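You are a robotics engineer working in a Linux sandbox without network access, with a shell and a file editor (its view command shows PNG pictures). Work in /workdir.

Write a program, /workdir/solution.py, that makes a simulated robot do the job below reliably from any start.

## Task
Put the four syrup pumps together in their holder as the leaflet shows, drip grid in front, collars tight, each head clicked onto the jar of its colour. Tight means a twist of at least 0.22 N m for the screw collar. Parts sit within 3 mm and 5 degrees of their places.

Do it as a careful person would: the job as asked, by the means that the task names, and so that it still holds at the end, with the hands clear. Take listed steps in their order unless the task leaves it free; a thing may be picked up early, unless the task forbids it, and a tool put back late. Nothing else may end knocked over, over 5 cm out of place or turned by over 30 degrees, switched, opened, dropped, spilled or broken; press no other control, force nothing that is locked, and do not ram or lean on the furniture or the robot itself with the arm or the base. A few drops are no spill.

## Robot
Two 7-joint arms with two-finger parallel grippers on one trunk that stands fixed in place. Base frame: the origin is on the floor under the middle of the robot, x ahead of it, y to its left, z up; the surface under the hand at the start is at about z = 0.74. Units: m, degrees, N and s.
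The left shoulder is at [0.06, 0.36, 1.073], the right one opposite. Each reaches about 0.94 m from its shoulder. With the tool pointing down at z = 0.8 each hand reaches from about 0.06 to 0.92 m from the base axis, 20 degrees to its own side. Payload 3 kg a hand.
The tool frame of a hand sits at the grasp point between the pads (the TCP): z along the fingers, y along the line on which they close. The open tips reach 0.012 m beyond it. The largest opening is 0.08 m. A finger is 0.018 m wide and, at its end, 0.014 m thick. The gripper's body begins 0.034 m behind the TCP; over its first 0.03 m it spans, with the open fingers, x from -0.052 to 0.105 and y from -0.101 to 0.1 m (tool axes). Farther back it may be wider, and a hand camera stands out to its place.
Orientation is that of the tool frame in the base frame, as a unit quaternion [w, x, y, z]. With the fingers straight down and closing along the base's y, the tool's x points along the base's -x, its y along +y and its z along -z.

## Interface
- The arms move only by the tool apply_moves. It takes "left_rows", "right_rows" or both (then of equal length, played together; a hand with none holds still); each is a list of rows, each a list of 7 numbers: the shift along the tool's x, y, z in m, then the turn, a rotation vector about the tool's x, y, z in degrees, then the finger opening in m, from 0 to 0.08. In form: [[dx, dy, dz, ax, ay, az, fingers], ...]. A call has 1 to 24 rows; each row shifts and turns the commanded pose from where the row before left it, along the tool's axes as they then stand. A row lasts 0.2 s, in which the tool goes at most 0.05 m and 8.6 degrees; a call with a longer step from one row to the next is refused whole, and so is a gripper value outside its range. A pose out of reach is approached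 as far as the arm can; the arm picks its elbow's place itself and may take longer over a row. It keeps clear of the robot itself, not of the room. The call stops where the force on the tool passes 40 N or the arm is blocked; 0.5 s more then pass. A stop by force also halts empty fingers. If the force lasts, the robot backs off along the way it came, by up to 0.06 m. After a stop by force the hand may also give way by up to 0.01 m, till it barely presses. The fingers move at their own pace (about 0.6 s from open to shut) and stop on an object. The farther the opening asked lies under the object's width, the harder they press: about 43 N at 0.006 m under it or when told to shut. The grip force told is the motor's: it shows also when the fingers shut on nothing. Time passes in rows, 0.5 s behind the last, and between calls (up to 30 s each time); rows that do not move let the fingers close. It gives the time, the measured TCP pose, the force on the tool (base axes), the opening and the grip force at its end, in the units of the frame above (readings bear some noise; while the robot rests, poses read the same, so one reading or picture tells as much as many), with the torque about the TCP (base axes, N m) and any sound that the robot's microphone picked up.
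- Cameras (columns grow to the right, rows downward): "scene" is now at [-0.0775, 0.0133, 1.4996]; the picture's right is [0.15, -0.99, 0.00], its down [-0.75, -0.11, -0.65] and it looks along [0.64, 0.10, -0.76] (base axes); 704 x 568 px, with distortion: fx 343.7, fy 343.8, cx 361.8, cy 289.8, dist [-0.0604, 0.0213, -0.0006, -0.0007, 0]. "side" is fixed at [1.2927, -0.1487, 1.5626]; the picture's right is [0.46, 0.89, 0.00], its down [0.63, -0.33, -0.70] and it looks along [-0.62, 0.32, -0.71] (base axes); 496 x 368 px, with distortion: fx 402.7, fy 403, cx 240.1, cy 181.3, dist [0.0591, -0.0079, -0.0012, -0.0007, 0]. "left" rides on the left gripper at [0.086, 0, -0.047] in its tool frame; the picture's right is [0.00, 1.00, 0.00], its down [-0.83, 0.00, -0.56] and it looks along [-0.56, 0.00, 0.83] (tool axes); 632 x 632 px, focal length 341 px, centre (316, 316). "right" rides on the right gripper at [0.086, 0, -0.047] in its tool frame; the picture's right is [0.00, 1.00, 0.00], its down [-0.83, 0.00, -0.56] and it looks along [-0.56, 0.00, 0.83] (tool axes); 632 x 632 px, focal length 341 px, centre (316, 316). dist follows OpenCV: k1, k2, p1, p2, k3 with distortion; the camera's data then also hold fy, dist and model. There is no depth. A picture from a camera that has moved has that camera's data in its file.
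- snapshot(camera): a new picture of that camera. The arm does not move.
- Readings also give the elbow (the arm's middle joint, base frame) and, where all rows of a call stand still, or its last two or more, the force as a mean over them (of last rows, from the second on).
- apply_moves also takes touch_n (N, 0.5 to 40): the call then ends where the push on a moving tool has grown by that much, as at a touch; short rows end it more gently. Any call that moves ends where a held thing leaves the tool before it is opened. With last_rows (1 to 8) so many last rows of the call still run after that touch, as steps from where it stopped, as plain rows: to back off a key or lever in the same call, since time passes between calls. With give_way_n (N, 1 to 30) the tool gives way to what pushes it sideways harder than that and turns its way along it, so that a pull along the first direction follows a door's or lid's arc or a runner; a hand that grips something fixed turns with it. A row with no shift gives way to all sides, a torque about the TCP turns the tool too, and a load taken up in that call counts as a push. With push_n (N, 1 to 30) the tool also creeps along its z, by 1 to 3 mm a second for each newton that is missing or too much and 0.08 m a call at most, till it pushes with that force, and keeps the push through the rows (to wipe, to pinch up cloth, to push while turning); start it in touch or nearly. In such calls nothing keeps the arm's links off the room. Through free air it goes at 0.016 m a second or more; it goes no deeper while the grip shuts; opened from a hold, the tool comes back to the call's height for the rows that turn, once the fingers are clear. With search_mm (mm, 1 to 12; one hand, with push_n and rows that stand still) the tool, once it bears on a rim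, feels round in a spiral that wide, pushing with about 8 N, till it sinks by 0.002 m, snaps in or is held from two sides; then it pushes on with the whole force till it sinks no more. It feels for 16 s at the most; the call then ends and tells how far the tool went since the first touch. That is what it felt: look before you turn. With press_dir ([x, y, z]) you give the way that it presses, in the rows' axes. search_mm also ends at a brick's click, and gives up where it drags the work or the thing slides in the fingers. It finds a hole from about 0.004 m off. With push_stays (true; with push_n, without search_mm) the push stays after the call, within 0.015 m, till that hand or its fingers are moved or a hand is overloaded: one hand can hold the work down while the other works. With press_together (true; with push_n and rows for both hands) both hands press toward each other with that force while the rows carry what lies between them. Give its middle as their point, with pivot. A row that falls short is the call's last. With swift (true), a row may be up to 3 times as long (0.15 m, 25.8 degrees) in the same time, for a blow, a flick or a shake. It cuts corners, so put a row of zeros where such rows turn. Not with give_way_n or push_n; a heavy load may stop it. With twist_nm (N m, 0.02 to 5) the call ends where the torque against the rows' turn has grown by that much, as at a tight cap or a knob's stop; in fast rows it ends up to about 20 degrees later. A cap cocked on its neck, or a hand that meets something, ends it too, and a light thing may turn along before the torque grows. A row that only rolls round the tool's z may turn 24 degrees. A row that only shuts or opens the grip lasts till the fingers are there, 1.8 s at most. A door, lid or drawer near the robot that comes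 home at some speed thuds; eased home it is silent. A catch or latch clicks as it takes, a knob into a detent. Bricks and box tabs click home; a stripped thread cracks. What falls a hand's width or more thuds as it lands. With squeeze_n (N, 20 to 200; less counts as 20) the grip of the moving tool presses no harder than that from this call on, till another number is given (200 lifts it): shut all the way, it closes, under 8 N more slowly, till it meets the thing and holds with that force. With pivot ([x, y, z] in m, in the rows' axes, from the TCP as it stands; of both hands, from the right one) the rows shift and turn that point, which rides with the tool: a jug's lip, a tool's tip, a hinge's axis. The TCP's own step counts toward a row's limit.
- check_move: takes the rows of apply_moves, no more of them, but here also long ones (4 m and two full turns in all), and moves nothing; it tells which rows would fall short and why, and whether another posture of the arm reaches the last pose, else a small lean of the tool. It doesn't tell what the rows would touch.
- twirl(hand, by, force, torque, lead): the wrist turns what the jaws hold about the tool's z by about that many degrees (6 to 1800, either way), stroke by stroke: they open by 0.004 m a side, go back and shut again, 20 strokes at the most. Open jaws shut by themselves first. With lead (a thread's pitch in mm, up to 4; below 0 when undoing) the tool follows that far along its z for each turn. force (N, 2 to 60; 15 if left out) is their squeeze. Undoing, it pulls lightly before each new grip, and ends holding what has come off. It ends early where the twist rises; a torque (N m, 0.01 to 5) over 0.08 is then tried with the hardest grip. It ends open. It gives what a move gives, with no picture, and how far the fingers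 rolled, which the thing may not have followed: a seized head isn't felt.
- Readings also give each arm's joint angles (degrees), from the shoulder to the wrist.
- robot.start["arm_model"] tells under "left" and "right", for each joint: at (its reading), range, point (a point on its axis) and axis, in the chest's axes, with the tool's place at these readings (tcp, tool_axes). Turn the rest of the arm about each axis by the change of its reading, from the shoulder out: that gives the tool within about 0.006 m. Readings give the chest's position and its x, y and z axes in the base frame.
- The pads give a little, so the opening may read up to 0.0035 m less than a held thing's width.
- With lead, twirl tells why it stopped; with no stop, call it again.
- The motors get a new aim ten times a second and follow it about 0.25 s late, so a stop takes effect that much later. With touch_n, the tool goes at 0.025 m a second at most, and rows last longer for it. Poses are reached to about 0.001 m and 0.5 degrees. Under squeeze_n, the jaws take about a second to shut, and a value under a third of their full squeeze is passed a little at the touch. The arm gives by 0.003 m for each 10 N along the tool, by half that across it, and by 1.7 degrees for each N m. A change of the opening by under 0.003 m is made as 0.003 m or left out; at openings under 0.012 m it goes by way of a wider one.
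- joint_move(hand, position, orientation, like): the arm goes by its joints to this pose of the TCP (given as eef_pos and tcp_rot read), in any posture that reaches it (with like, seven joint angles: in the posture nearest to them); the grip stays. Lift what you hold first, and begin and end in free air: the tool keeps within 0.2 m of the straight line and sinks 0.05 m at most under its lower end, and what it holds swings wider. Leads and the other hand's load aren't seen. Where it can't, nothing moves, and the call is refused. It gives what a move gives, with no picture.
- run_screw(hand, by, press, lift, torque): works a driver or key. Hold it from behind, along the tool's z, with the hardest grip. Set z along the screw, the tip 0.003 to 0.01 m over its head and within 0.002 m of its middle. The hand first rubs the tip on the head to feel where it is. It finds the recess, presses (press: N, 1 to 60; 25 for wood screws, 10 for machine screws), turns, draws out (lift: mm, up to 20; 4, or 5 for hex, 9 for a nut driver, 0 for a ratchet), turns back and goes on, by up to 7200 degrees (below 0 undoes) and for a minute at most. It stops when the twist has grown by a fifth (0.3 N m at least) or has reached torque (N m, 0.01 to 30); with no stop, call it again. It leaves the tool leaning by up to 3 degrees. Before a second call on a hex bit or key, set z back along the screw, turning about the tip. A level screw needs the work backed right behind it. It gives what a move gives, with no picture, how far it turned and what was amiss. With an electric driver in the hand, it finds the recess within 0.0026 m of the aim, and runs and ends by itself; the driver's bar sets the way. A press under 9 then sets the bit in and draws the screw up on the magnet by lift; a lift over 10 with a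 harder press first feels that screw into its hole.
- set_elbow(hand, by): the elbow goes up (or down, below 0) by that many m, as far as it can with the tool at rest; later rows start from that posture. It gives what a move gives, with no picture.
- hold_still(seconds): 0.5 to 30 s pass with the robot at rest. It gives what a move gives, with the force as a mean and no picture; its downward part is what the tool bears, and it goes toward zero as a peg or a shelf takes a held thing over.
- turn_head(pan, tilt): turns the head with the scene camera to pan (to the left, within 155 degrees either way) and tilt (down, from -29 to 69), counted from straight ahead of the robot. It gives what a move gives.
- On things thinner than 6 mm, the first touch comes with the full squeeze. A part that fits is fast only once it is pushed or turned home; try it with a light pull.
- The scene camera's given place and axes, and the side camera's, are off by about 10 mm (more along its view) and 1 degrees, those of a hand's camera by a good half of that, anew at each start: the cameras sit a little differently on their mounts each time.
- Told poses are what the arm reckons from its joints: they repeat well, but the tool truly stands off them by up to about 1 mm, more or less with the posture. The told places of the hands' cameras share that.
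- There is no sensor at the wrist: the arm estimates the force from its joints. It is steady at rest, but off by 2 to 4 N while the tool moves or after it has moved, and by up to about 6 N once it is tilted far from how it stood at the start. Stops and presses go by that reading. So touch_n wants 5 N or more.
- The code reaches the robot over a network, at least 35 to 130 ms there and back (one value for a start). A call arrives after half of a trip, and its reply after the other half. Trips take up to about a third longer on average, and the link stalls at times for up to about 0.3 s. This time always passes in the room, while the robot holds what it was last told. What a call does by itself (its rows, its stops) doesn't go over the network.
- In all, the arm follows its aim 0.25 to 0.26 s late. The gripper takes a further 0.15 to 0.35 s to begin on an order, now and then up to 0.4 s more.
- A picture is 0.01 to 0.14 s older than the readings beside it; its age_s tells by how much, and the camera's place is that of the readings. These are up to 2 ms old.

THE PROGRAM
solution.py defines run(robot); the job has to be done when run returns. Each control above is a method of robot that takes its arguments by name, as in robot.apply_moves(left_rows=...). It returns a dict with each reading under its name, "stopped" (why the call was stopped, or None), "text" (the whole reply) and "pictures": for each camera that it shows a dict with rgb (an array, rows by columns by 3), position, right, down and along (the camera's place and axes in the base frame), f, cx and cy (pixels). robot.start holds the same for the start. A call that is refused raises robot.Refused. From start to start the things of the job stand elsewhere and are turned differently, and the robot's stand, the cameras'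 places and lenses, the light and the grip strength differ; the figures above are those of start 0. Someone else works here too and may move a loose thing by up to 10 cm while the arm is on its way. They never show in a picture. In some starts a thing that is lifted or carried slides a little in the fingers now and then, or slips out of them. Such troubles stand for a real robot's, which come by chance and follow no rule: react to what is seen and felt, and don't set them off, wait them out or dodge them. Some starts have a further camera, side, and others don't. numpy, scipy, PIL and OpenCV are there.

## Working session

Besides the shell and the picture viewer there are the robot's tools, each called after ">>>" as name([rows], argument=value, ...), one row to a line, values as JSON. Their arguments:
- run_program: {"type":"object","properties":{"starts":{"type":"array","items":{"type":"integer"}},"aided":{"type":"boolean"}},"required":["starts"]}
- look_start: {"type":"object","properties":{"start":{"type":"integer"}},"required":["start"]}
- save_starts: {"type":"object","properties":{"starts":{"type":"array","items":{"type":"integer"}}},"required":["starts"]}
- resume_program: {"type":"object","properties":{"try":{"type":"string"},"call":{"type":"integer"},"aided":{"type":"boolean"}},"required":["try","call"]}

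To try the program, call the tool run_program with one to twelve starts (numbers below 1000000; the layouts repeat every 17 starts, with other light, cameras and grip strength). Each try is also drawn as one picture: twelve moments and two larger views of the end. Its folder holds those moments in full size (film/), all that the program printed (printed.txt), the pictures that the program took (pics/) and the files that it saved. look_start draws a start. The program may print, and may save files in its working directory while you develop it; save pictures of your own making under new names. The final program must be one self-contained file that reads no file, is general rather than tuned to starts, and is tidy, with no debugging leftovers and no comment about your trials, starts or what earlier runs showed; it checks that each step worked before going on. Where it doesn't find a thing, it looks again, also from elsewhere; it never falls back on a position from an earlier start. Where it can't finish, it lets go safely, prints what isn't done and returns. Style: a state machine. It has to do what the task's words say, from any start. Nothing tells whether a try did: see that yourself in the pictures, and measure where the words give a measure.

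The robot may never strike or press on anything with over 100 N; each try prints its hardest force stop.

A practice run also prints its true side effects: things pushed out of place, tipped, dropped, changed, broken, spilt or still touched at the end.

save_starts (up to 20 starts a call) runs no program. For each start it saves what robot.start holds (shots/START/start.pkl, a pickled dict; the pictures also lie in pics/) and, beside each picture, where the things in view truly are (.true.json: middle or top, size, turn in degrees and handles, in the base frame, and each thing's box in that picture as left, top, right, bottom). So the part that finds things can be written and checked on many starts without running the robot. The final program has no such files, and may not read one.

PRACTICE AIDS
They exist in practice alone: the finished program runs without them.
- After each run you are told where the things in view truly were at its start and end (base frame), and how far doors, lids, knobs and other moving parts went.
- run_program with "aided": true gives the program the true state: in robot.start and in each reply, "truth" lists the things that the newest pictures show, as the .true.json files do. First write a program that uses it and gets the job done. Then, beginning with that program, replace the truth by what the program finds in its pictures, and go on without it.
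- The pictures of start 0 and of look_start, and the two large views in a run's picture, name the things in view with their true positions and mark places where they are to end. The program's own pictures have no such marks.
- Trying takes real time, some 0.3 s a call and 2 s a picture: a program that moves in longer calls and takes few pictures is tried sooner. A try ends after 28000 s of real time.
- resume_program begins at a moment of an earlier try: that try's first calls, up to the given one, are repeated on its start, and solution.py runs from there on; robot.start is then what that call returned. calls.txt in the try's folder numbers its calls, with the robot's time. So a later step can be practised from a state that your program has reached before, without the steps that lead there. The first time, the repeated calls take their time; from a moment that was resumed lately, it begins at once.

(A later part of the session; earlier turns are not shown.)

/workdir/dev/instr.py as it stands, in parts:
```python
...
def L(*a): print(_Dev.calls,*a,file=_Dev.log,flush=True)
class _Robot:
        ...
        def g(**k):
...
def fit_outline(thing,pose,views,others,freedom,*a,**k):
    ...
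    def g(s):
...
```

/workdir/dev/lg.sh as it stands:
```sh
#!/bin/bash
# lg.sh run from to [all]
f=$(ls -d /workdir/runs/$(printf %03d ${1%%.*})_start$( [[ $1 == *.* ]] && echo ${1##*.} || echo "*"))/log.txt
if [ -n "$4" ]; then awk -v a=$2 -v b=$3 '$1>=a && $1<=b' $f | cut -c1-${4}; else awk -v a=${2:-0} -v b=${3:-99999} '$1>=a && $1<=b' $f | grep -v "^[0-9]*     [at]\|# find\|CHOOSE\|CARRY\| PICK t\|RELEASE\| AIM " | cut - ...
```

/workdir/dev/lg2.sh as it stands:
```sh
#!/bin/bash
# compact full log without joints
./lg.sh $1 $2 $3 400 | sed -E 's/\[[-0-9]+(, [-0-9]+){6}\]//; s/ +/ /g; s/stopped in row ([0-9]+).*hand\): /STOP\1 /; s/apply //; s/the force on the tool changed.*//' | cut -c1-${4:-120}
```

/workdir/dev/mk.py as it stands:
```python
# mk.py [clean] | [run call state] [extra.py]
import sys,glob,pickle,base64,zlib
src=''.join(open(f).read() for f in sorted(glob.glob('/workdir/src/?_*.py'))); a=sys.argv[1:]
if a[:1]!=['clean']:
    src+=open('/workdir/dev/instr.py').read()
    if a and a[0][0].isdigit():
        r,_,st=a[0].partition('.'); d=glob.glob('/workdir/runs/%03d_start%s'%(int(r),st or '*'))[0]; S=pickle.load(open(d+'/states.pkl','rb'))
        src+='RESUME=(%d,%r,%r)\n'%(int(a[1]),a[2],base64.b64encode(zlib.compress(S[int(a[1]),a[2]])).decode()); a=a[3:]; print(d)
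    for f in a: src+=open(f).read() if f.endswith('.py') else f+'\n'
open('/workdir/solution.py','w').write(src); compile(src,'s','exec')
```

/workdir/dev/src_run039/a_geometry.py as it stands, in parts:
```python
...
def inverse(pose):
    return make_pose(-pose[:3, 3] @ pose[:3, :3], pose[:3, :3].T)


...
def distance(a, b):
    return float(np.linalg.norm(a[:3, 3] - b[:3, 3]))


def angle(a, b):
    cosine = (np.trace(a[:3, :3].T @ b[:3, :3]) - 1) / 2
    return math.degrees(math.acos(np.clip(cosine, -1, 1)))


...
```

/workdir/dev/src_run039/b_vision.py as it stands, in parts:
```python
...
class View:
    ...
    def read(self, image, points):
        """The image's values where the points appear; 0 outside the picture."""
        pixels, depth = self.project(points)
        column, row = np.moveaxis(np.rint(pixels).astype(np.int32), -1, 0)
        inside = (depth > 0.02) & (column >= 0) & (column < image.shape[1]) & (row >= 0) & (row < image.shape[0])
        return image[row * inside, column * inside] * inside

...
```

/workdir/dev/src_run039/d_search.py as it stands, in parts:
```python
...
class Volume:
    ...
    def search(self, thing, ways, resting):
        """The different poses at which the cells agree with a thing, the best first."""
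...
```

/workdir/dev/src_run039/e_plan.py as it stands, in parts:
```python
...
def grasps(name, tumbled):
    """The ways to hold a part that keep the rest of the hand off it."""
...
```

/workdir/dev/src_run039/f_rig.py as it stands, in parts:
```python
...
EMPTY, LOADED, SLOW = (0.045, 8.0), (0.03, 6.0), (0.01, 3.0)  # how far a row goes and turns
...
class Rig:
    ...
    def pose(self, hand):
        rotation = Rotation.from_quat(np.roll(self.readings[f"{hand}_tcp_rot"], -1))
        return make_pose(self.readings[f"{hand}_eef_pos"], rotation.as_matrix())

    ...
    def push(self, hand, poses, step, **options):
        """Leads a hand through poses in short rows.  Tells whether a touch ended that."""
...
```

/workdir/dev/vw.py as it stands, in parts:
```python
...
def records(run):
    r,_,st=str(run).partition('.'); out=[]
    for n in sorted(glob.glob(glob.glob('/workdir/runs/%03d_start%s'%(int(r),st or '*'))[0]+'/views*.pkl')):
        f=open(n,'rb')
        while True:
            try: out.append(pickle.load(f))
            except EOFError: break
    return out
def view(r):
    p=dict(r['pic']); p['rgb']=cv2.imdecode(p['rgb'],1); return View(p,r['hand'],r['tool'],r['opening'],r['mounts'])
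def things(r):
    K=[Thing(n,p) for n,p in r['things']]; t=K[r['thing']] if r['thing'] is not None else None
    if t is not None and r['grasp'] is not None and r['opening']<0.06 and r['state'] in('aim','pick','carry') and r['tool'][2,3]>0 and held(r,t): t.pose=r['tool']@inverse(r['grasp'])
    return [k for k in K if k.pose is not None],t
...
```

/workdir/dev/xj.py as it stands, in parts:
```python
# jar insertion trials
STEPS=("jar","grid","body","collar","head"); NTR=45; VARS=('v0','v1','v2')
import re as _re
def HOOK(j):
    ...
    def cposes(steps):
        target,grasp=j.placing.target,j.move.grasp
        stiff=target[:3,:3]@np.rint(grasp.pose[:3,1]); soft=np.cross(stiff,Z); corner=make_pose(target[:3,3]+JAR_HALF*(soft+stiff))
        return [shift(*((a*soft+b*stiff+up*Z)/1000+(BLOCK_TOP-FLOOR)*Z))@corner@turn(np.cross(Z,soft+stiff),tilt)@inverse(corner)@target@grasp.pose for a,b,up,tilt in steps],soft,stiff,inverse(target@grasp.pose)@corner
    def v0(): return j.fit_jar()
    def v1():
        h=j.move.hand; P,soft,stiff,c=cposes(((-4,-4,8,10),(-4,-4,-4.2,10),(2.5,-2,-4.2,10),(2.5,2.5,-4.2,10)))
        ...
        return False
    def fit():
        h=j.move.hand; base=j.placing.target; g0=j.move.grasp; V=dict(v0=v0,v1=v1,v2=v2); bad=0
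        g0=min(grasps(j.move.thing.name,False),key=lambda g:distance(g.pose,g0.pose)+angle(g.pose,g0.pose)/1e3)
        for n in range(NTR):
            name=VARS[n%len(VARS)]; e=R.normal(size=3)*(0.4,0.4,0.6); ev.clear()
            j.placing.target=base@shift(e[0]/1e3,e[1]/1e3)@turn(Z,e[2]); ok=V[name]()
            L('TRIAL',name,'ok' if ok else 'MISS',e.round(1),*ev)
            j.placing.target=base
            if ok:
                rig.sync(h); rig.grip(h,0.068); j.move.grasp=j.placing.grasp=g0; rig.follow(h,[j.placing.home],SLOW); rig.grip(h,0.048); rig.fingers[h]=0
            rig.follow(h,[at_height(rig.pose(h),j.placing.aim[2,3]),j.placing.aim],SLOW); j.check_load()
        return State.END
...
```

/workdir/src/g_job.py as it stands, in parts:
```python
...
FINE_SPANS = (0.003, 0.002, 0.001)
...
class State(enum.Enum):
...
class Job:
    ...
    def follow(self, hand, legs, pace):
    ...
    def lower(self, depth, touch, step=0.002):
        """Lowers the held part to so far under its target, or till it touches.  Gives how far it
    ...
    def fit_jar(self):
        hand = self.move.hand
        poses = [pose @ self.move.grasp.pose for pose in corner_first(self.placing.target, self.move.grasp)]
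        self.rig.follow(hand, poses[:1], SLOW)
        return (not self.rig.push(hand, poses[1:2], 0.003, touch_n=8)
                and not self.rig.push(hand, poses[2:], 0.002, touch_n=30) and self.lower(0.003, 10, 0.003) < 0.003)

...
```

>>> run_program(starts=[49,37,20,32,6,7,53,55])

```text
start 49: the program ran to its end; ended at 852 s after 535 calls; force stops 1, the hardest at 40 N; side effects: sirope jar strawberry is still touched; picture: runs/040_start49/film.png
truly, at the start (base frame, m): drip grid middle [0.802, 0.003, 0.75], turned -91.0 degrees; strawberry syrup jar middle [0.811, 0.271, 0.792], turned -109.0 degrees; pump body middle [0.464, -0.035, 0.752], turned 44.0 degrees; pineapple syrup jar middle [0.724, 0.264, 0.792], turned -101.0 degrees; pump body middle [0.882, -0.318, 0.752], turned -17.0 degrees; mint syrup jar middle [0.893, 0.372, 0.792], turned -66.0 degrees; pump body middle [0.609, -0.364, 0.753], turned 114.0 degrees; grape syrup jar middle [0.725, 0.35, 0.792], turned -92.0 degrees; pump body middle [0.808, -0.52, 0.758], turned 58.0 degrees; screw collar middle [0.566, -0.238, 0.749], turned -155.0 degrees; red pump head middle [0.553, 0.312, 0.754], turned -103.0 degrees; screw collar middle [0.537, -0.316, 0.749], turned -110.0 degrees; yellow pump head middle [0.717, 0.453, 0.754], turned 76.0 degrees; screw collar middle [0.614, -0.477, 0.749], turned 93.0 degrees; green pump head middle [0.519, 0.167, 0.754], turned -101.0 degrees; screw collar middle [0.751, -0.467, 0.749], turned -87.0 degrees
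truly, at the end (base frame, m): drip grid middle [0.802, 0.003, 0.75], turned -91.0 degrees; strawberry syrup jar middle [0.705, 0.136, 0.842], turned -90.0 degrees; pump body middle [0.464, -0.035, 0.752], turned 44.0 degrees; pineapple syrup jar middle [0.724, 0.264, 0.792], turned -101.0 degrees; pump body middle [0.882, -0.318, 0.752], turned -17.0 degrees; mint syrup jar middle [0.893, 0.372, 0.792], turned -66.0 degrees; pump body middle [0.609, -0.364, 0.753], turned 114.0 degrees; grape syrup jar middle [0.725, 0.35, 0.792], turned -92.0 degrees; pump body middle [0.808, -0.52, 0.758], turned 58.0 degrees; screw collar middle [0.566, -0.238, 0.749], turned -155.0 degrees; red pump head middle [0.553, 0.312, 0.754], turned -103.0 degrees; screw collar middle [0.537, -0.316, 0.749], turned -110.0 degrees; yellow pump head middle [0.717, 0.453, 0.754], turned 76.0 degrees; screw collar middle [0.614, -0.477, 0.749], turned 93.0 degrees; green pump head middle [0.519, 0.167, 0.754], turned -101.0 degrees; screw collar middle [0.751, -0.467, 0.749], turned -87.0 degrees
Not done: red jar not fitted, yellow jar not fitted, green jar not fitted, purple jar not fitted, grid not fitted, body not fitted, body not fitted, body not fitted, body not fitted, collar not fitted, collar not fitted, collar not fitted, collar not fitted, red head not fitted, yellow head not fitted, green head not fitted, purple head not fitted
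calls 535 t 852 real 1452 cpu 37

start 37: the program ran to its end; ended at 917 s after 573 calls; force stops 0; side effects: sirope jar pineapple is still touched; picture: runs/040_start37/film.png
truly, at the start (base frame, m): drip grid middle [0.752, 0.075, 0.75], turned -92.0 degrees; strawberry syrup jar middle [0.823, 0.34, 0.792], turned 54.0 degrees; pump body middle [0.67, -0.096, 0.777], turned 31.0 degrees; pineapple syrup jar middle [0.719, 0.305, 0.792], turned -111.0 degrees; pump body middle [0.508, -0.482, 0.752], turned 70.0 degrees; mint syrup jar middle [0.784, 0.471, 0.792], turned -104.0 degrees; pump body middle [0.917, -0.235, 0.752], turned -114.0 degrees; grape syrup jar middle [0.702, 0.434, 0.792], turned -92.0 degrees; pump body middle [0.587, 0.058, 0.756], turned 8.0 degrees; screw collar middle [0.506, -0.184, 0.749], turned -61.0 degrees; red pump head middle [0.541, 0.362, 0.754], turned -94.0 degrees; screw collar middle [0.529, -0.257, 0.749], turned 171.0 degrees; yellow pump head middle [0.665, 0.542, 0.754], turned 137.0 degrees; screw collar middle [0.578, -0.391, 0.749], turned 130.0 degrees; green pump head middle [0.451, 0.242, 0.754], turned -68.0 degrees; screw collar middle [0.766, -0.374, 0.749], turned -82.0 degrees
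truly, at the end (base frame, m): drip grid middle [0.752, 0.075, 0.75], turned -92.0 degrees; strawberry syrup jar middle [0.823, 0.34, 0.792], turned 54.0 degrees; pump body middle [0.67, -0.096, 0.777], turned 31.0 degrees; pineapple syrup jar middle [0.655, 0.094, 0.841], turned -90.0 degrees; pump body middle [0.508, -0.482, 0.752], turned 70.0 degrees; mint syrup jar middle [0.784, 0.471, 0.792], turned -104.0 degrees; pump body middle [0.917, -0.235, 0.752], turned -114.0 degrees; grape syrup jar middle [0.702, 0.434, 0.792], turned -92.0 degrees; pump body middle [0.587, 0.058, 0.757], turned 8.0 degrees; screw collar middle [0.506, -0.184, 0.749], turned -61.0 degrees; red pump head middle [0.541, 0.362, 0.754], turned -94.0 degrees; screw collar middle [0.529, -0.257, 0.749], turned 171.0 degrees; yellow pump head middle [0.665, 0.542, 0.754], turned 137.0 degrees; screw collar middle [0.578, -0.391, 0.749], turned 130.0 degrees; green pump head middle [0.451, 0.242, 0.754], turned -68.0 degrees; screw collar middle [0.766, -0.374, 0.749], turned -82.0 degrees
Not done: red jar not fitted, yellow jar not fitted, green jar not fitted, purple jar not fitted, grid not fitted, body not fitted, body not fitted, body not fitted, body not fitted, collar not fitted, collar not fitted, collar not fitted, collar not fitted, red head not fitted, yellow head not fitted, green head not fitted, purple head not fitted
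calls 573 t 917 real 1427 cpu 40

start 20: the program ran to its end; ended at 870 s after 527 calls; force stops 1, the hardest at 40 N; side effects: sirope jar pineapple is still touched; picture: runs/040_start20/film.png
truly, at the start (base frame, m): drip grid middle [0.752, 0.075, 0.75], turned -92.0 degrees; strawberry syrup jar middle [0.823, 0.34, 0.792], turned 54.0 degrees; pump body middle [0.67, -0.096, 0.777], turned 31.0 degrees; pineapple syrup jar middle [0.719, 0.305, 0.792], turned -111.0 degrees; pump body middle [0.508, -0.482, 0.752], turned 70.0 degrees; mint syrup jar middle [0.784, 0.471, 0.792], turned -104.0 degrees; pump body middle [0.917, -0.235, 0.752], turned -114.0 degrees; grape syrup jar middle [0.702, 0.434, 0.792], turned -92.0 degrees; pump body middle [0.587, 0.058, 0.756], turned 8.0 degrees; screw collar middle [0.506, -0.184, 0.749], turned -61.0 degrees; red pump head middle [0.541, 0.362, 0.754], turned -94.0 degrees; screw collar middle [0.529, -0.257, 0.749], turned 171.0 degrees; yellow pump head middle [0.665, 0.542, 0.754], turned 137.0 degrees; screw collar middle [0.578, -0.391, 0.749], turned 130.0 degrees; green pump head middle [0.451, 0.242, 0.754], turned -68.0 degrees; screw collar middle [0.766, -0.374, 0.749], turned -82.0 degrees
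truly, at the end (base frame, m): drip grid middle [0.752, 0.075, 0.75], turned -92.0 degrees; strawberry syrup jar middle [0.823, 0.34, 0.792], turned 54.0 degrees; pump body middle [0.67, -0.096, 0.777], turned 31.0 degrees; pineapple syrup jar middle [0.656, 0.096, 0.845], turned -90.0 degrees; pump body middle [0.508, -0.482, 0.752], turned 70.0 degrees; mint syrup jar middle [0.784, 0.471, 0.792], turned -104.0 degrees; pump body middle [0.917, -0.235, 0.752], turned -114.0 degrees; grape syrup jar middle [0.702, 0.434, 0.792], turned -92.0 degrees; pump body middle [0.587, 0.058, 0.757], turned 8.0 degrees; screw collar middle [0.506, -0.184, 0.749], turned -61.0 degrees; red pump head middle [0.541, 0.362, 0.754], turned -94.0 degrees; screw collar middle [0.529, -0.257, 0.749], turned 171.0 degrees; yellow pump head middle [0.665, 0.542, 0.754], turned 137.0 degrees; screw collar middle [0.578, -0.391, 0.749], turned 130.0 degrees; green pump head middle [0.451, 0.242, 0.754], turned -68.0 degrees; screw collar middle [0.766, -0.374, 0.749], turned -82.0 degrees
Not done: red jar not fitted, yellow jar not fitted, green jar not fitted, purple jar not fitted, grid not fitted, body not fitted, body not fitted, body not fitted, body not fitted, collar not fitted, collar not fitted, collar not fitted, collar not fitted, red head not fitted, yellow head not fitted, green head not fitted, purple head not fitted
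calls 527 t 870 real 1328 cpu 45

start 32: the program ran to its end; ended at 831 s after 509 calls; force stops 1, the hardest at 40 N; side effects: sirope jar strawberry is still touched; picture: runs/040_start32/film.png
truly, at the start (base frame, m): drip grid middle [0.802, 0.003, 0.75], turned -91.0 degrees; strawberry syrup jar middle [0.811, 0.271, 0.792], turned -109.0 degrees; pump body middle [0.464, -0.035, 0.752], turned 44.0 degrees; pineapple syrup jar middle [0.724, 0.264, 0.792], turned -101.0 degrees; pump body middle [0.882, -0.318, 0.752], turned -17.0 degrees; mint syrup jar middle [0.893, 0.372, 0.792], turned -66.0 degrees; pump body middle [0.609, -0.364, 0.753], turned 114.0 degrees; grape syrup jar middle [0.725, 0.35, 0.792], turned -92.0 degrees; pump body middle [0.808, -0.52, 0.758], turned 58.0 degrees; screw collar middle [0.566, -0.238, 0.749], turned -155.0 degrees; red pump head middle [0.553, 0.312, 0.754], turned -103.0 degrees; screw collar middle [0.537, -0.316, 0.749], turned -110.0 degrees; yellow pump head middle [0.717, 0.453, 0.754], turned 76.0 degrees; screw collar middle [0.614, -0.477, 0.749], turned 93.0 degrees; green pump head middle [0.519, 0.167, 0.754], turned -101.0 degrees; screw collar middle [0.751, -0.467, 0.749], turned -87.0 degrees
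truly, at the end (base frame, m): drip grid middle [0.802, 0.003, 0.75], turned -91.0 degrees; strawberry syrup jar middle [0.704, 0.135, 0.839], turned -90.0 degrees; pump body middle [0.464, -0.035, 0.752], turned 44.0 degrees; pineapple syrup jar middle [0.724, 0.264, 0.792], turned -101.0 degrees; pump body middle [0.882, -0.318, 0.752], turned -17.0 degrees; mint syrup jar middle [0.893, 0.372, 0.792], turned -66.0 degrees; pump body middle [0.609, -0.364, 0.753], turned 114.0 degrees; grape syrup jar middle [0.725, 0.35, 0.792], turned -92.0 degrees; pump body middle [0.808, -0.52, 0.758], turned 58.0 degrees; screw collar middle [0.566, -0.238, 0.749], turned -155.0 degrees; red pump head middle [0.553, 0.312, 0.754], turned -103.0 degrees; screw collar middle [0.537, -0.316, 0.749], turned -110.0 degrees; yellow pump head middle [0.717, 0.453, 0.754], turned 76.0 degrees; screw collar middle [0.614, -0.477, 0.749], turned 93.0 degrees; green pump head middle [0.519, 0.167, 0.754], turned -101.0 degrees; screw collar middle [0.751, -0.467, 0.749], turned -87.0 degrees
Not done: red jar not fitted, yellow jar not fitted, green jar not fitted, purple jar not fitted, grid not fitted, body not fitted, body not fitted, body not fitted, body not fitted, collar not fitted, collar not fitted, collar not fitted, collar not fitted, red head not fitted, yellow head not fitted, green head not fitted, purple head not fitted
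calls 509 t 831 real 1372 cpu 40

start 6: the program ran to its end; ended at 1677 s after 1073 calls; force stops 0; side effects: sirope jar grape is still touched; picture: runs/040_start6/film.png
truly, at the start (base frame, m): drip grid middle [0.772, 0.135, 0.75], turned -97.0 degrees; strawberry syrup jar middle [0.765, 0.403, 0.792], turned 167.0 degrees; pump body middle [0.627, -0.102, 0.753], turned -91.0 degrees; pineapple syrup jar middle [0.679, 0.377, 0.792], turned -89.0 degrees; pump body middle [0.579, 0.074, 0.756], turned 159.0 degrees; mint syrup jar middle [0.767, 0.5, 0.792], turned -75.0 degrees; pump body middle [0.787, -0.354, 0.752], turned -115.0 degrees; grape syrup jar middle [0.677, 0.496, 0.792], turned -70.0 degrees; pump body middle [0.552, -0.044, 0.763], turned -39.0 degrees; screw collar middle [0.553, -0.132, 0.749], turned -127.0 degrees; red pump head middle [0.453, 0.301, 0.754], turned -67.0 degrees; screw collar middle [0.473, -0.17, 0.749], turned -117.0 degrees; yellow pump head middle [0.579, 0.565, 0.754], turned -88.0 degrees; screw collar middle [0.543, -0.345, 0.749], turned -102.0 degrees; green pump head middle [0.499, 0.233, 0.754], turned -103.0 degrees; screw collar middle [0.655, -0.376, 0.749], turned -94.0 degrees
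truly, at the end (base frame, m): drip grid middle [0.772, 0.135, 0.75], turned -97.0 degrees; strawberry syrup jar middle [0.655, 0.235, 0.796], turned 180.0 degrees; pump body middle [0.627, -0.102, 0.753], turned -91.0 degrees; pineapple syrup jar middle [0.655, 0.145, 0.796], turned -89.0 degrees; pump body middle [0.579, 0.073, 0.757], turned 159.0 degrees; mint syrup jar middle [0.655, 0.055, 0.796], turned -90.0 degrees; pump body middle [0.787, -0.354, 0.752], turned -115.0 degrees; grape syrup jar middle [0.655, -0.035, 0.842], turned -90.0 degrees; pump body middle [0.552, -0.044, 0.763], turned -39.0 degrees; screw collar middle [0.553, -0.132, 0.749], turned -127.0 degrees; red pump head middle [0.453, 0.301, 0.754], turned -67.0 degrees; screw collar middle [0.473, -0.17, 0.749], turned -117.0 degrees; yellow pump head middle [0.579, 0.565, 0.754], turned -88.0 degrees; screw collar middle [0.543, -0.345, 0.749], turned -102.0 degrees; green pump head middle [0.499, 0.233, 0.754], turned -103.0 degrees; screw collar middle [0.655, -0.376, 0.749], turned -94.0 degrees
fit: the hand was stopped: stopped in row 7 (left hand): the held thing left the tool; the commanded pose is now the measured one
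fit: the hand was stopped: stopped in row 6 (left hand): the held thing left the tool; the commanded pose is now the measured one
carry: the hand was stopped: stopped in row 9 (left hand): the held thing left the tool; the commanded pose is now the measured one
fit: the hand was stopped: stopped in row 5 (left hand): the held thing left the tool; the commanded pose is now the measured one
Not done: purple jar not fitted, grid not fitted, body not fitted, body not fitted, body not fitted, body not fitted, collar not fitted, collar not fitted, collar not fitted, collar not fitted, red head not fitted, yellow head not fitted, green head not fitted, purple head not fitted
calls 1073 t 1677 real 2139 cpu 90

start 7: the program ran to its end; ended at 1917 s after 1218 calls; force stops 0; side effects: sirope drip is still touched; picture: runs/040_start7/film.png
truly, at the start (base frame, m): drip grid middle [0.752, 0.006, 0.75], turned -89.0 degrees; strawberry syrup jar middle [0.79, 0.235, 0.792], turned 72.0 degrees; pump body middle [0.49, 0.014, 0.752], turned 167.0 degrees; pineapple syrup jar middle [0.77, 0.318, 0.792], turned -83.0 degrees; pump body middle [0.467, -0.26, 0.752], turned 116.0 degrees; mint syrup jar middle [0.801, 0.475, 0.792], turned -53.0 degrees; pump body middle [0.833, -0.025, 0.752], turned -17.0 degrees; grape syrup jar middle [0.684, 0.404, 0.792], turned -92.0 degrees; pump body middle [0.828, -0.31, 0.752], turned 17.0 degrees; screw collar middle [0.573, -0.152, 0.749], turned 69.0 degrees; red pump head middle [0.474, 0.289, 0.754], turned -54.0 degrees; screw collar middle [0.593, -0.309, 0.749], turned 27.0 degrees; yellow pump head middle [0.464, 0.447, 0.754], turned -63.0 degrees; screw collar middle [0.524, -0.433, 0.749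], turned 147.0 degrees; green pump head middle [0.628, 0.295, 0.754], turned -81.0 degrees; screw collar middle [0.605, -0.393, 0.749], turned -89.0 degrees
truly, at the end (base frame, m): drip grid middle [0.586, 0.047, 0.797], turned 90.0 degrees; strawberry syrup jar middle [0.655, 0.185, 0.796], turned 90.0 degrees; pump body middle [0.49, 0.014, 0.752], turned 167.0 degrees; pineapple syrup jar middle [0.655, 0.095, 0.796], turned -91.0 degrees; pump body middle [0.467, -0.26, 0.752], turned 116.0 degrees; mint syrup jar middle [0.655, 0.005, 0.796], turned -92.0 degrees; pump body middle [0.833, -0.025, 0.752], turned -17.0 degrees; grape syrup jar middle [0.656, -0.086, 0.796], turned -90.0 degrees; pump body middle [0.828, -0.31, 0.753], turned 17.0 degrees; screw collar middle [0.573, -0.152, 0.749], turned 69.0 degrees; red pump head middle [0.474, 0.289, 0.754], turned -54.0 degrees; screw collar middle [0.593, -0.309, 0.749], turned 27.0 degrees; yellow pump head middle [0.464, 0.447, 0.754], turned -63.0 degrees; screw collar middle [0.524, -0.433, 0.749], turned 147.0 degrees; green pump head middle [0.628, 0.295, 0.754], turned -81.0 degrees; screw collar middle [0.605, -0.393, 0.749], turned -89.0 degrees
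fit: the hand was stopped: stopped in row 6 (left hand): the held thing left the tool; the commanded pose is now the measured one
fit: the hand was stopped: stopped in row 7 (left hand): the held thing left the tool; the commanded pose is now the measured one
fit: the hand was stopped: stopped in row 7 (right hand): the held thing left the tool; the commanded pose is now the measured one
fit: the hand was stopped: stopped in row 7 (left hand): the held thing left the tool; the commanded pose is now the measured one
fit: the hand was stopped: stopped in row 7 (left hand): the held thing left the tool; the commanded pose is now the measured one
Not done: grid not fitted, body not fitted, body not fitted, body not fitted, body not fitted, collar not fitted, collar not fitted, collar not fitted, collar not fitted, red head not fitted, yellow head not fitted, green head not fitted, purple head not fitted
calls 1218 t 1916 real 2872 cpu 636

start 53: the program ran to its end; ended at 863 s after 541 calls; force stops 0; side effects: sirope jar strawberry is still touched; picture: runs/040_start53/film.png
truly, at the start (base frame, m): drip grid middle [0.749, 0.044, 0.75], turned -94.0 degrees; strawberry syrup jar middle [0.755, 0.301, 0.792], turned -104.0 degrees; pump body middle [0.512, -0.024, 0.752], turned 154.0 degrees; pineapple syrup jar middle [0.667, 0.31, 0.792], turned -103.0 degrees; pump body middle [0.571, -0.025, 0.758], turned 159.0 degrees; mint syrup jar middle [0.865, 0.365, 0.792], turned -68.0 degrees; pump body middle [0.397, -0.193, 0.752], turned 111.0 degrees; grape syrup jar middle [0.687, 0.426, 0.792], turned -86.0 degrees; pump body middle [0.484, -0.456, 0.752], turned 141.0 degrees; screw collar middle [0.55, -0.181, 0.749], turned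 172.0 degrees; red pump head middle [0.471, 0.307, 0.754], turned -112.0 degrees; screw collar middle [0.484, -0.281, 0.749], turned -60.0 degrees; yellow pump head middle [0.553, 0.529, 0.754], turned -130.0 degrees; screw collar middle [0.569, -0.311, 0.749], turned -122.0 degrees; green pump head middle [0.47, 0.231, 0.754], turned -103.0 degrees; screw collar middle [0.656, -0.414, 0.749], turned -33.0 degrees
truly, at the end (base frame, m): drip grid middle [0.749, 0.044, 0.75], turned -94.0 degrees; strawberry syrup jar middle [0.657, 0.185, 0.844], turned -90.0 degrees; pump body middle [0.512, -0.024, 0.752], turned 154.0 degrees; pineapple syrup jar middle [0.667, 0.31, 0.792], turned -103.0 degrees; pump body middle [0.571, -0.025, 0.758], turned 159.0 degrees; mint syrup jar middle [0.865, 0.365, 0.792], turned -68.0 degrees; pump body middle [0.397, -0.193, 0.752], turned 111.0 degrees; grape syrup jar middle [0.687, 0.426, 0.792], turned -86.0 degrees; pump body middle [0.484, -0.456, 0.752], turned 141.0 degrees; screw collar middle [0.55, -0.181, 0.749], turned 172.0 degrees; red pump head middle [0.471, 0.307, 0.754], turned -112.0 degrees; screw collar middle [0.484, -0.281, 0.749], turned -60.0 degrees; yellow pump head middle [0.553, 0.529, 0.754], turned -130.0 degrees; screw collar middle [0.569, -0.311, 0.749], turned -122.0 degrees; green pump head middle [0.47, 0.231, 0.754], turned -103.0 degrees; screw collar middle [0.656, -0.414, 0.749], turned -33.0 degrees
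Not done: red jar not fitted, yellow jar not fitted, green jar not fitted, purple jar not fitted, grid not fitted, body not fitted, body not fitted, body not fitted, body not fitted, collar not fitted, collar not fitted, collar not fitted, collar not fitted, red head not fitted, yellow head not fitted, green head not fitted, purple head not fitted
calls 541 t 863 real 1294 cpu 40

start 55: the program ran to its end; ended at 841 s after 519 calls; force stops 1, the hardest at 40 N; side effects: sirope jar strawberry is still touched; picture: runs/040_start55/film.png
truly, at the start (base frame, m): drip grid middle [0.742, -0.014, 0.75], turned -97.0 degrees; strawberry syrup jar middle [0.775, 0.209, 0.792], turned -100.0 degrees; pump body middle [0.551, -0.46, 0.752], turned -90.0 degrees; pineapple syrup jar middle [0.671, 0.214, 0.792], turned -97.0 degrees; pump body middle [0.361, -0.291, 0.752], turned -124.0 degrees; mint syrup jar middle [0.881, 0.28, 0.792], turned -81.0 degrees; pump body middle [0.707, -0.272, 0.752], turned -89.0 degrees; grape syrup jar middle [0.695, 0.322, 0.792], turned -69.0 degrees; pump body middle [0.739, -0.563, 0.752], turned -42.0 degrees; screw collar middle [0.494, -0.235, 0.749], turned -105.0 degrees; red pump head middle [0.575, 0.257, 0.754], turned -83.0 degrees; screw collar middle [0.582, -0.336, 0.749], turned -100.0 degrees; yellow pump head middle [0.453, 0.252, 0.754], turned -134.0 degrees; screw collar middle [0.589, -0.543, 0.749], turned 84.0 degrees; green pump head middle [0.45, 0.138, 0.754], turned -55.0 degrees; screw collar middle [0.653, -0.482, 0.749], turned -86.0 degrees
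truly, at the end (base frame, m): drip grid middle [0.742, -0.014, 0.75], turned -97.0 degrees; strawberry syrup jar middle [0.657, 0.084, 0.843], turned -90.0 degrees; pump body middle [0.551, -0.46, 0.752], turned -90.0 degrees; pineapple syrup jar middle [0.671, 0.214, 0.792], turned -97.0 degrees; pump body middle [0.361, -0.291, 0.752], turned -124.0 degrees; mint syrup jar middle [0.881, 0.28, 0.792], turned -81.0 degrees; pump body middle [0.707, -0.272, 0.752], turned -89.0 degrees; grape syrup jar middle [0.695, 0.322, 0.792], turned -69.0 degrees; pump body middle [0.739, -0.563, 0.752], turned -42.0 degrees; screw collar middle [0.494, -0.235, 0.749], turned -105.0 degrees; red pump head middle [0.575, 0.257, 0.754], turned -83.0 degrees; screw collar middle [0.582, -0.336, 0.749], turned -100.0 degrees; yellow pump head middle [0.453, 0.252, 0.754], turned -134.0 degrees; screw collar middle [0.589, -0.543, 0.749], turned 84.0 degrees; green pump head middle [0.45, 0.138, 0.754], turned -55.0 degrees; screw collar middle [0.653, -0.482, 0.749], turned -86.0 degrees
Not done: red jar not fitted, yellow jar not fitted, green jar not fitted, purple jar not fitted, grid not fitted, body not fitted, body not fitted, body not fitted, body not fitted, collar not fitted, collar not fitted, collar not fitted, collar not fitted, red head not fitted, yellow head not fitted, green head not fitted, purple head not fitted
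calls 519 t 840 real 1353 cpu 40
```

```bash
cd /workdir/runs; grep -h TRIAL 040_*/log.txt | awk '{print $3,$4}' | sort | uniq -c; grep -H SPIKE 040_*/log.txt | cut -c1-120; grep -h "TRIAL v2" 040_*/log.txt | grep -o "peck." | sort | uniq -c; for s in 49 37 20 32 53 55; do echo -n "$s: "; grep -h "TRIAL v2" 040_start$s/log.txt | sed -E 's/.*(peck.|MISS).*/\1/; s/peck//' | tr '\n' ' '; echo; done; grep -H "TRIAL v[01] MISS" 040_*/log.txt | cut -c5-110 | head -40;  grep -h "TRIAL v1 ok" 040_*/log.txt | cut -c1-110 | shuf -n 12 --random-source=/bin/ls
```

```text
     23 v0 MISS
    129 v0 ok
     40 v1 MISS
    110 v1 ok
     58 v2 MISS
     88 v2 ok
040_start20/log.txt:269 TRIAL v2 ok [-0.6 -0.2 -0.3] peck0 SPIKE40@10
040_start32/log.txt:58 TRIAL v0 MISS [-0.1 -0.7  0.5] SPIKE40@13
040_start49/log.txt:332 TRIAL v2 MISS [ 0.8  0.4 -1.3] SPIKE40@7
040_start55/log.txt:290 TRIAL v1 MISS [-0.5  0.  -0.4] a-0.2 b1.0 f-6,-2 SPIKE40@8 touch8
     61 peck0
     19 peck1
     15 peck2
      2 peck3
     10 peck4
49: 1 2 0 MISS 0 0 0 2 MISS MISS 2 2 MISS MISS 0 
37: 2 0 MISS 2 4 MISS 4 2 MISS 4 2 MISS MISS MISS 4 
20: 1 0 0 4 1 MISS 0 0 4 1 MISS 2 1 1 0 
32: 0 MISS 0 0 1 0 MISS MISS 0 MISS MISS 0 0 4 0 
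53: MISS MISS 0 0 MISS MISS 4 1 MISS 1 MISS MISS 1 0 1 
55: 0 MISS 3 1 1 3 4 1 0 MISS 0 MISS 0 MISS 0 
start20/log.txt:389 TRIAL v1 MISS [-0.2  0.1  0.6] a0.1 b-0.7 f-2,-7 touch13
start20/log.txt:475 TRIAL v0 MISS [0.3 0.6 0.2]
start32/log.txt:58 TRIAL v0 MISS [-0.1 -0.7  0.5] SPIKE40@13
start32/log.txt:95 TRIAL v1 MISS [-0.2 -0.   0.4] a1.0 b0.5 f-4,-6 touch11
start32/log.txt:145 TRIAL v0 MISS [ 0.7 -0.3  0.6]
start32/log.txt:204 TRIAL v0 MISS [-0.  -0.2  0.5]
start32/log.txt:211 TRIAL v1 MISS [-0.4  0.2  0.3] a0.2 b1.0 f-3,-3 touch15
start32/log.txt:369 TRIAL v1 MISS [-0.1 -0.1 -0.1] a-0.3 b0.3 f-6,-4 touch14
start32/log.txt:497 TRIAL v1 MISS [-0.5 -0.7  0.2] a-0.5 b0.5 f-6,-5 touch14
start37/log.txt:311 TRIAL v1 MISS [-0.2 -0.   0.8] a1.0 b0.1 f-2,-5 touch14
start49/log.txt:259 TRIAL v1 MISS [ 0.  -0.   0.1] a-0.0 b-0.4 f-4,-2 touch14
start49/log.txt:319 TRIAL v1 MISS [ 0.4 -0.7 -0.7] a-0.7 b1.2 f-6,-2 touch15
start53/log.txt:435 TRIAL v1 MISS [ 0.2 -0.2 -0.4] a0.6 b1.0 f-2,-2 touch13
start53/log.txt:465 TRIAL v1 MISS [-0.6 -0.4 -1.3] a0.6 b1.0 f-2,-2 touch12
start55/log.txt:123 TRIAL v0 MISS [-0.4 -0.2 -0.2]
start55/log.txt:131 TRIAL v1 MISS [ 0.1 -0.   0.8] a1.7 b2.2 f-1,-2
start55/log.txt:160 TRIAL v1 MISS [0.5 0.1 0.1] a2.1 b1.1 f-0,-2 touch12
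start55/log.txt:256 TRIAL v1 MISS [-0.3 -0.3  0.1] a0.1 b0.9 f-4,-2 touch14
start55/log.txt:290 TRIAL v1 MISS [-0.5  0.  -0.4] a-0.2 b1.0 f-6,-2 SPIKE40@8 touch8
start55/log.txt:402 TRIAL v0 MISS [-0.6 -0.2 -0.1]
start55/log.txt:443 TRIAL v1 MISS [-0.1 -0.3  0.4] a3.2 b2.6 f-0,-1 touch13
start6/log.txt:440 TRIAL v0 MISS [-1.2 -0.5  0.2]
start6/log.txt:481 TRIAL v1 MISS [0.6 0.  0.5] a2.3 b0.4 f-2,-3 touch14
start6/log.txt:693 TRIAL v1 MISS [ 0.1  0.8 -1.7] a1.6 b2.6 f-3,-1 touch14
start6/log.txt:749 TRIAL v1 MISS [ 0.7 -0.5  0.6] a1.9 b1.4 f-3,-0 touch14
start6/log.txt:869 TRIAL v1 MISS [-0.7  0.1 -0.1] a1.2 b0.1 f-2,-2 touch15
start6/log.txt:1027 TRIAL v1 MISS [-0.5 -0.2 -1.5] a1.3 b1.2 f-3,-2 touch13
start7/log.txt:69 TRIAL v1 MISS [-0.1 -0.2  0.7] a2.2 b0.6 f-2,-3 touch14
start7/log.txt:426 TRIAL v1 MISS [ 0.1 -0.  -0.1] a1.3 b0.6 f-0,-1 touch12
start7/log.txt:601 TRIAL v1 MISS [ 0.1 -0.1 -0.9] a0.8 b1.0 f-1,-2 touch14
start7/log.txt:700 TRIAL v0 MISS [ 0.5 -0.1  0.2]
start7/log.txt:707 TRIAL v1 MISS [ 0.3 -0.2  0.1] a0.7 b-0.3 f-1,-3 touch15
start7/log.txt:737 TRIAL v1 MISS [ 0.3 -0.2 -0.5] a1.5 b0.0 f-2,-5 touch15
start7/log.txt:972 TRIAL v0 MISS [ 0.4 -0.4 -0.3]
start7/log.txt:977 TRIAL v1 MISS [ 0.2 -0.4 -0.3] early
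start7/log.txt:990 TRIAL v0 MISS [ 0.  -0.   0.3]
start7/log.txt:995 TRIAL v1 MISS [-0.2 -0.3  0.4] early
start7/log.txt:1008 TRIAL v0 MISS [ 0.1 -0.2  0.4]
start7/log.txt:1013 TRIAL v1 MISS [-0.8  0.6  0. ] early
start7/log.txt:1024 TRIAL v0 MISS [-0.8  0.2 -1.2]
862 TRIAL v1 ok [-0.1 -0.  -0.6] a0.4 b0.4 f-4,-3
104 TRIAL v1 ok [0.2 0.3 0.9] a-0.1 b-0.5 f-3,-4
370 TRIAL v1 ok [-0.  -0.   0.4] a-0.7 b0.2 f-4,-4
70 TRIAL v1 ok [-0.   0.6 -0.2] a0.5 b-0.2 f-4,-2
628 TRIAL v1 ok [ 0.1  0.1 -0.8] a2.2 b1.4 f-1,-2
226 TRIAL v1 ok [ 0.3 -0.3 -0.2] a1.5 b-0.8 f-3,-7
359 TRIAL v1 ok [-0.6 -1.   0.5] a2.2 b-0.4 f1,-3
70 TRIAL v1 ok [ 0.5 -0.3  0.2] a-0.3 b-0.1 f-4,-3
153 TRIAL v1 ok [-0.4  0.3  0.5] a1.3 b0.6 f-2,-6
66 TRIAL v1 ok [ 0.4 -0.3  1.5] a0.9 b-0.7 f-3,-7
272 TRIAL v1 ok [ 0.6  0.6 -0.2] a0.7 b0.2 f-4,-8
400 TRIAL v1 ok [-0.6 -0.5 -0.2] a-0.7 b1.0 f-5,-4
```

```bash
cd /workdir/dev; for x in 20:475 32:58 32:145 32:204 55:123 55:402 6:440 7:700; do s=${x%:*}; c=${x#*:}; ./lg2.sh 40.$s $((c-2)) $c 130 | grep -v "#"; done; ./lg2.sh 40.32 86 90 130
```

```text
473 l 5 T8 [0.6617, 0.0893, 0.8535] [-0.7, -1.8, -0.5] 0.0561 
474 l 22 T30 [0.6573, 0.0938, 0.8477] [3.0, -2.2, 10.6] 0.0561 
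475 l 11 T10 [0.6566, 0.094, 0.8478] [-1.1, -1.7, -0.5] 0.0561 STOP5 
475 TRIAL v0 MISS [0.3 0.6 0.2]
56 l 5 [0.7117, 0.1411, 0.8656] [-1.1, -2.2, -2.8] 0.0561 
57 l 5 T8 [0.7119, 0.1411, 0.8533] [-2.5, -2.9, -1.5] 0.0561 
58 l 22 T30 [0.7143, 0.1413, 0.8517] [-0.9, -6.0, -1.1] 0.0555 STOP13 the force on the tool passed its limit at 40 N (the reading
58 TRIAL v0 MISS [-0.1 -0.7 0.5] SPIKE40@13
143 l 5 T8 [0.7105, 0.1417, 0.8514] [-1.6, -3.4, -1.1] 0.0561 
144 l 22 T30 [0.7057, 0.136, 0.8388] [2.7, -1.6, 1.3] 0.0561 
145 l 8 T10 [0.7029, 0.135, 0.8287] [-0.4, -1.3, 0.4] 0.0561 STOP7 
145 TRIAL v0 MISS [ 0.7 -0.3 0.6]
202 l 5 T8 [0.7122, 0.1413, 0.8532] [-2.6, -2.7, -0.8] 0.0561 
203 l 22 T30 [0.7071, 0.1352, 0.8408] [1.6, -1.5, -0.5] 0.0555 
204 l 8 T10 [0.7057, 0.1348, 0.8349] [2.0, -0.4, -0.1] 0.0555 STOP7 
204 TRIAL v0 MISS [-0. -0.2 0.5]
121 l 5 T8 [0.6627, 0.0894, 0.8501] [-1.0, -2.2, 1.9] 0.0562 
122 l 22 T30 [0.6578, 0.085, 0.8384] [-0.5, 2.2, 5.0] 0.0569 
123 l 8 T10 [0.6586, 0.085, 0.8364] [0.7, 0.2, 0.9] 0.0566 STOP5 
123 TRIAL v0 MISS [-0.4 -0.2 -0.2]
400 l 5 T8 [0.6616, 0.0883, 0.8515] [-1.0, -1.0, 0.9] 0.0558 
401 l 22 T30 [0.6586, 0.0839, 0.853] [-5.7, 7.1, 25.8] 0.0562 
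402 l 12 T10 [0.6569, 0.0824, 0.8426] [-1.7, -0.2, 5.5] 0.0562 STOP7 
402 TRIAL v0 MISS [-0.6 -0.2 -0.1]
438 l 5 T8 [0.6617, 0.0469, 0.8539] [-0.6, 0.3, 0.4] 0.0559 
439 l 22 T30 [0.6551, 0.051, 0.8414] [-1.5, -1.7, 1.8] 0.0556 
440 l 8 T10 [0.6551, 0.0537, 0.8335] [-0.8, 0.2, 4.6] 0.0556 STOP7 
440 TRIAL v0 MISS [-1.2 -0.5 0.2]
698 l 5 T8 [0.6621, -0.0021, 0.8542] [0.0, 0.6, -2.7] 0.0559 
699 l 22 T30 [0.6559, 0.0024, 0.8419] [1.1, -3.5, -0.3] 0.0559 
700 l 8 T10 [0.656, 0.0052, 0.8377] [0.4, -3.4, 0.1] 0.0555 STOP6 
700 TRIAL v0 MISS [ 0.5 -0.1 0.2]
86 l 1 [0.7041, 0.1346, 0.8244] [0.9, -0.1, 1.8] 0.0681 
87 l 2 [0.7052, 0.1345, 0.8203] [0.0, -1.3, 1.5] 0.0681 
88 l 1 [0.7052, 0.1346, 0.8202] [0.1, -1.3, 1.5] 0.0561 
89 l 7 [0.7048, 0.1341, 0.869] [-0.6, -2.3, -2.0] 0.0561 
```

```bash
cd /workdir/dev; cat > j1.py <<'E'
from vw import *
for run in sys.argv[1:]:
    out=[]
    for r in records(run):
        if r['state'] in('aim','fit') and r['thing'] is not None and 'jar' in r['things'][r['thing']][0] and len(out)<8:
            v=view(r); K,t=things(r); g0=min(grasps(t.name,False),key=lambda g:distance(g.pose,r['grasp'])+angle(g.pose,r['grasp'])/1e3)
            p0=v.tool@inverse(g0.pose)
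            f=fit_outline(t,p0,[v],[k for k in K if k is not t],(0.002,0.001,0.002,2,3,3),(0.005,*FINE_SPANS),v.tool)
            d=inverse(v.tool)@f.pose@inverse(p0)@v.tool
            out.append('%d %s q%.2f n%d %s %s'%(r['call'],t.name[:3],f.quality,f.count,(d[:3,3]*1e3).round(1),Rotation.from_matrix(d[:3,:3]).as_rotvec(True).round(1)))
    print(run,*out,sep='\n  ')
E
python j1.py 39.49 33.37 40.32; python vw.py 39.49 316 323 352
```

```text
39.49
  316 red q0.94 n120 [-0.  -0.   1.2] [-0.3 -0.1 -0.1]
  323 red q0.82 n137 [0.2 0.2 3.2] [ 0.7  4.1 -0.1]
  326 red q0.82 n141 [-0.2  0.1  3. ] [ 0.8  3.9 -0.2]
  352 yel q0.63 n116 [ 0.2 -0.3  0.7] [0.1 0.4 0.1]
  378 pur q0.93 n123 [-0.1 -0.3  0.6] [ 0.3  0.1 -0.8]
  404 gre q0.83 n148 [ 0.4 -0.1  1.7] [ 0.  -0.  -0.4]
33.37
  154 yel q0.81 n139 [-0.1  0.   1.3] [ 0.  -0.2 -0.3]
  161 yel q0.81 n142 [-1.2 -0.5  5.3] [ 0.6  2.  -0.7]
  164 yel q0.79 n141 [-1.1  0.   5.4] [ 0.5  1.9 -0.6]
  189 red q0.84 n139 [-0.5 -0.1  1.8] [-0.  -0.5 -0.3]
  214 gre q0.72 n139 [ 0.5 -0.   0.7] [-0.  -0.1 -0.8]
  239 pur q0.81 n139 [-0.1  0.   1.8] [-0.4 -0.2 -0.9]
40.32
  55 red q0.97 n111 [-0.2 -0.   0.3] [0.2 0.1 0.1]
  61 red q0.50 n109 [-1.8  0.   0.1] [0.1 1.9 0.5]
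  72 red q0.96 n106 [-0.3 -0.2 -2. ] [ 0.1 -0.  -0.6]
  81 red q0.97 n112 [-0.6  0.2  0.9] [ 0.   0.1 -0.2]
  91 red q0.94 n105 [ 0.4  0.2 -3.1] [-0.5 -0.6 -0.5]
  98 red q0.93 n104 [ 0.8  0.  -3.1] [-0.2 -0.6 -0.5]
  111 red q0.93 n103 [ 0.6  0.  -3.3] [-0.1 -0.2 -0.6]
  121 red q0.96 n105 [ 0.4 -0.2 -2.4] [-0.2 -0.2 -0.2]
```

View /tmp/a.png

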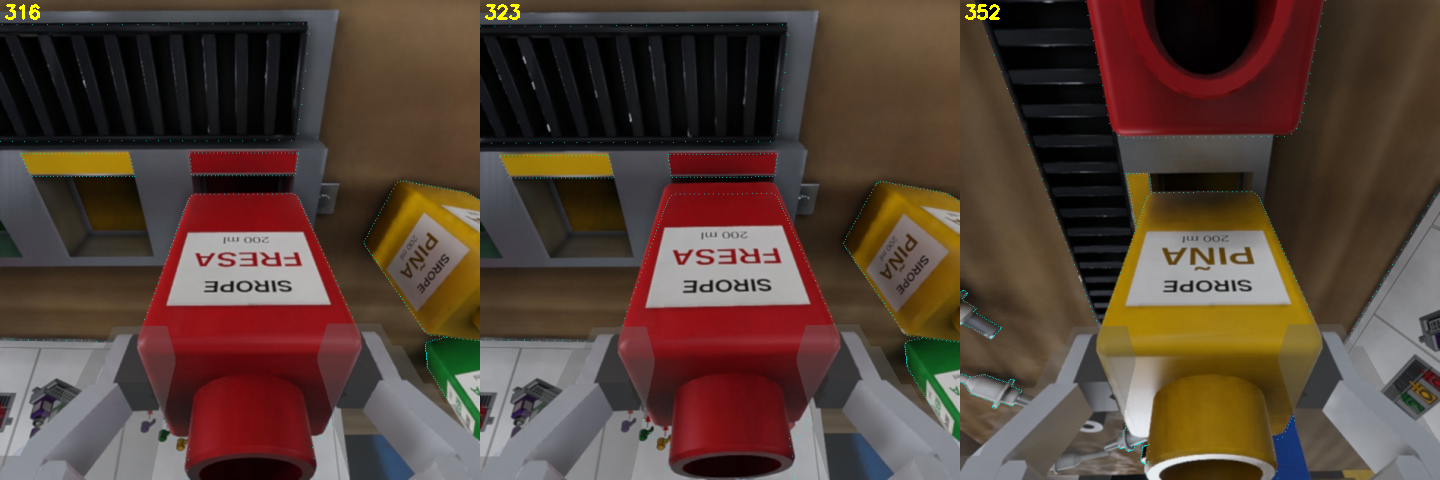

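```bash
cd /workdir/dev; python - <<'E'
s=open('xj.py').read()
s=s.replace("NTR=45; VARS=('v0','v1','v2')","NTR=64; VARS=('v0','v3')")
s=s.replace("    def v0(): return j.fit_jar()\n",'''    def gen(steps):
        h=j.move.hand; P=cposes(((-4,-4,8,10),(-4,-4,-4.2,10),*steps))[0]; rig.follow(h,P[:1],SLOW)
        if rig.push(h,P[1:2],0.003,touch_n=8): ev.append('early'); return False
        if rig.push(h,P[2:],0.002,touch_n=20): ev.append('touch'+_re.search(r'row (\\d+)',rig.readings['stopped']).group(1)+str(rig.readings[h+'_force'])); return False
        return j.lower(0.003,10,0.003)<0.003
    def v0(): return gen(((2.5,-2,-4.2,10),(2.5,2.5,-4.2,10),(3,2.5,-4.2,7),(3.6,2.5,-4.2,4),(4.2,2.5,-4.2,0),(4.2,2,-7,0),(0,0,-12,0)))
    def v3(): return gen(((2.5,-2,-4.2,10),(2.5,2.5,-4.2,10),(2.5,2.5,-9.5,10),(2,2,-11,0),(0,0,-14,0)))
''').replace("V=dict(v0=v0,","V=dict(v3=v3,v0=v0,").replace("(0.4,0.4,0.6)","(0.3,0.3,0.3)")
s=s.replace("    def fit():\n","    def fit():\n        try: return fit1()\n        except Trouble as e: L('END',e); return State.END\n    def fit1():\n")
open('xj.py','w').write(s)
E
python mk.py xj.py; python smoke.py
```

```text
smoke ok
37   plan PICK left yellow jar [0.787 0.358 0.82 ] lean0 c0.0 [ 0.  0. 80.] skew0 yellow c0.1 cpu1
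```

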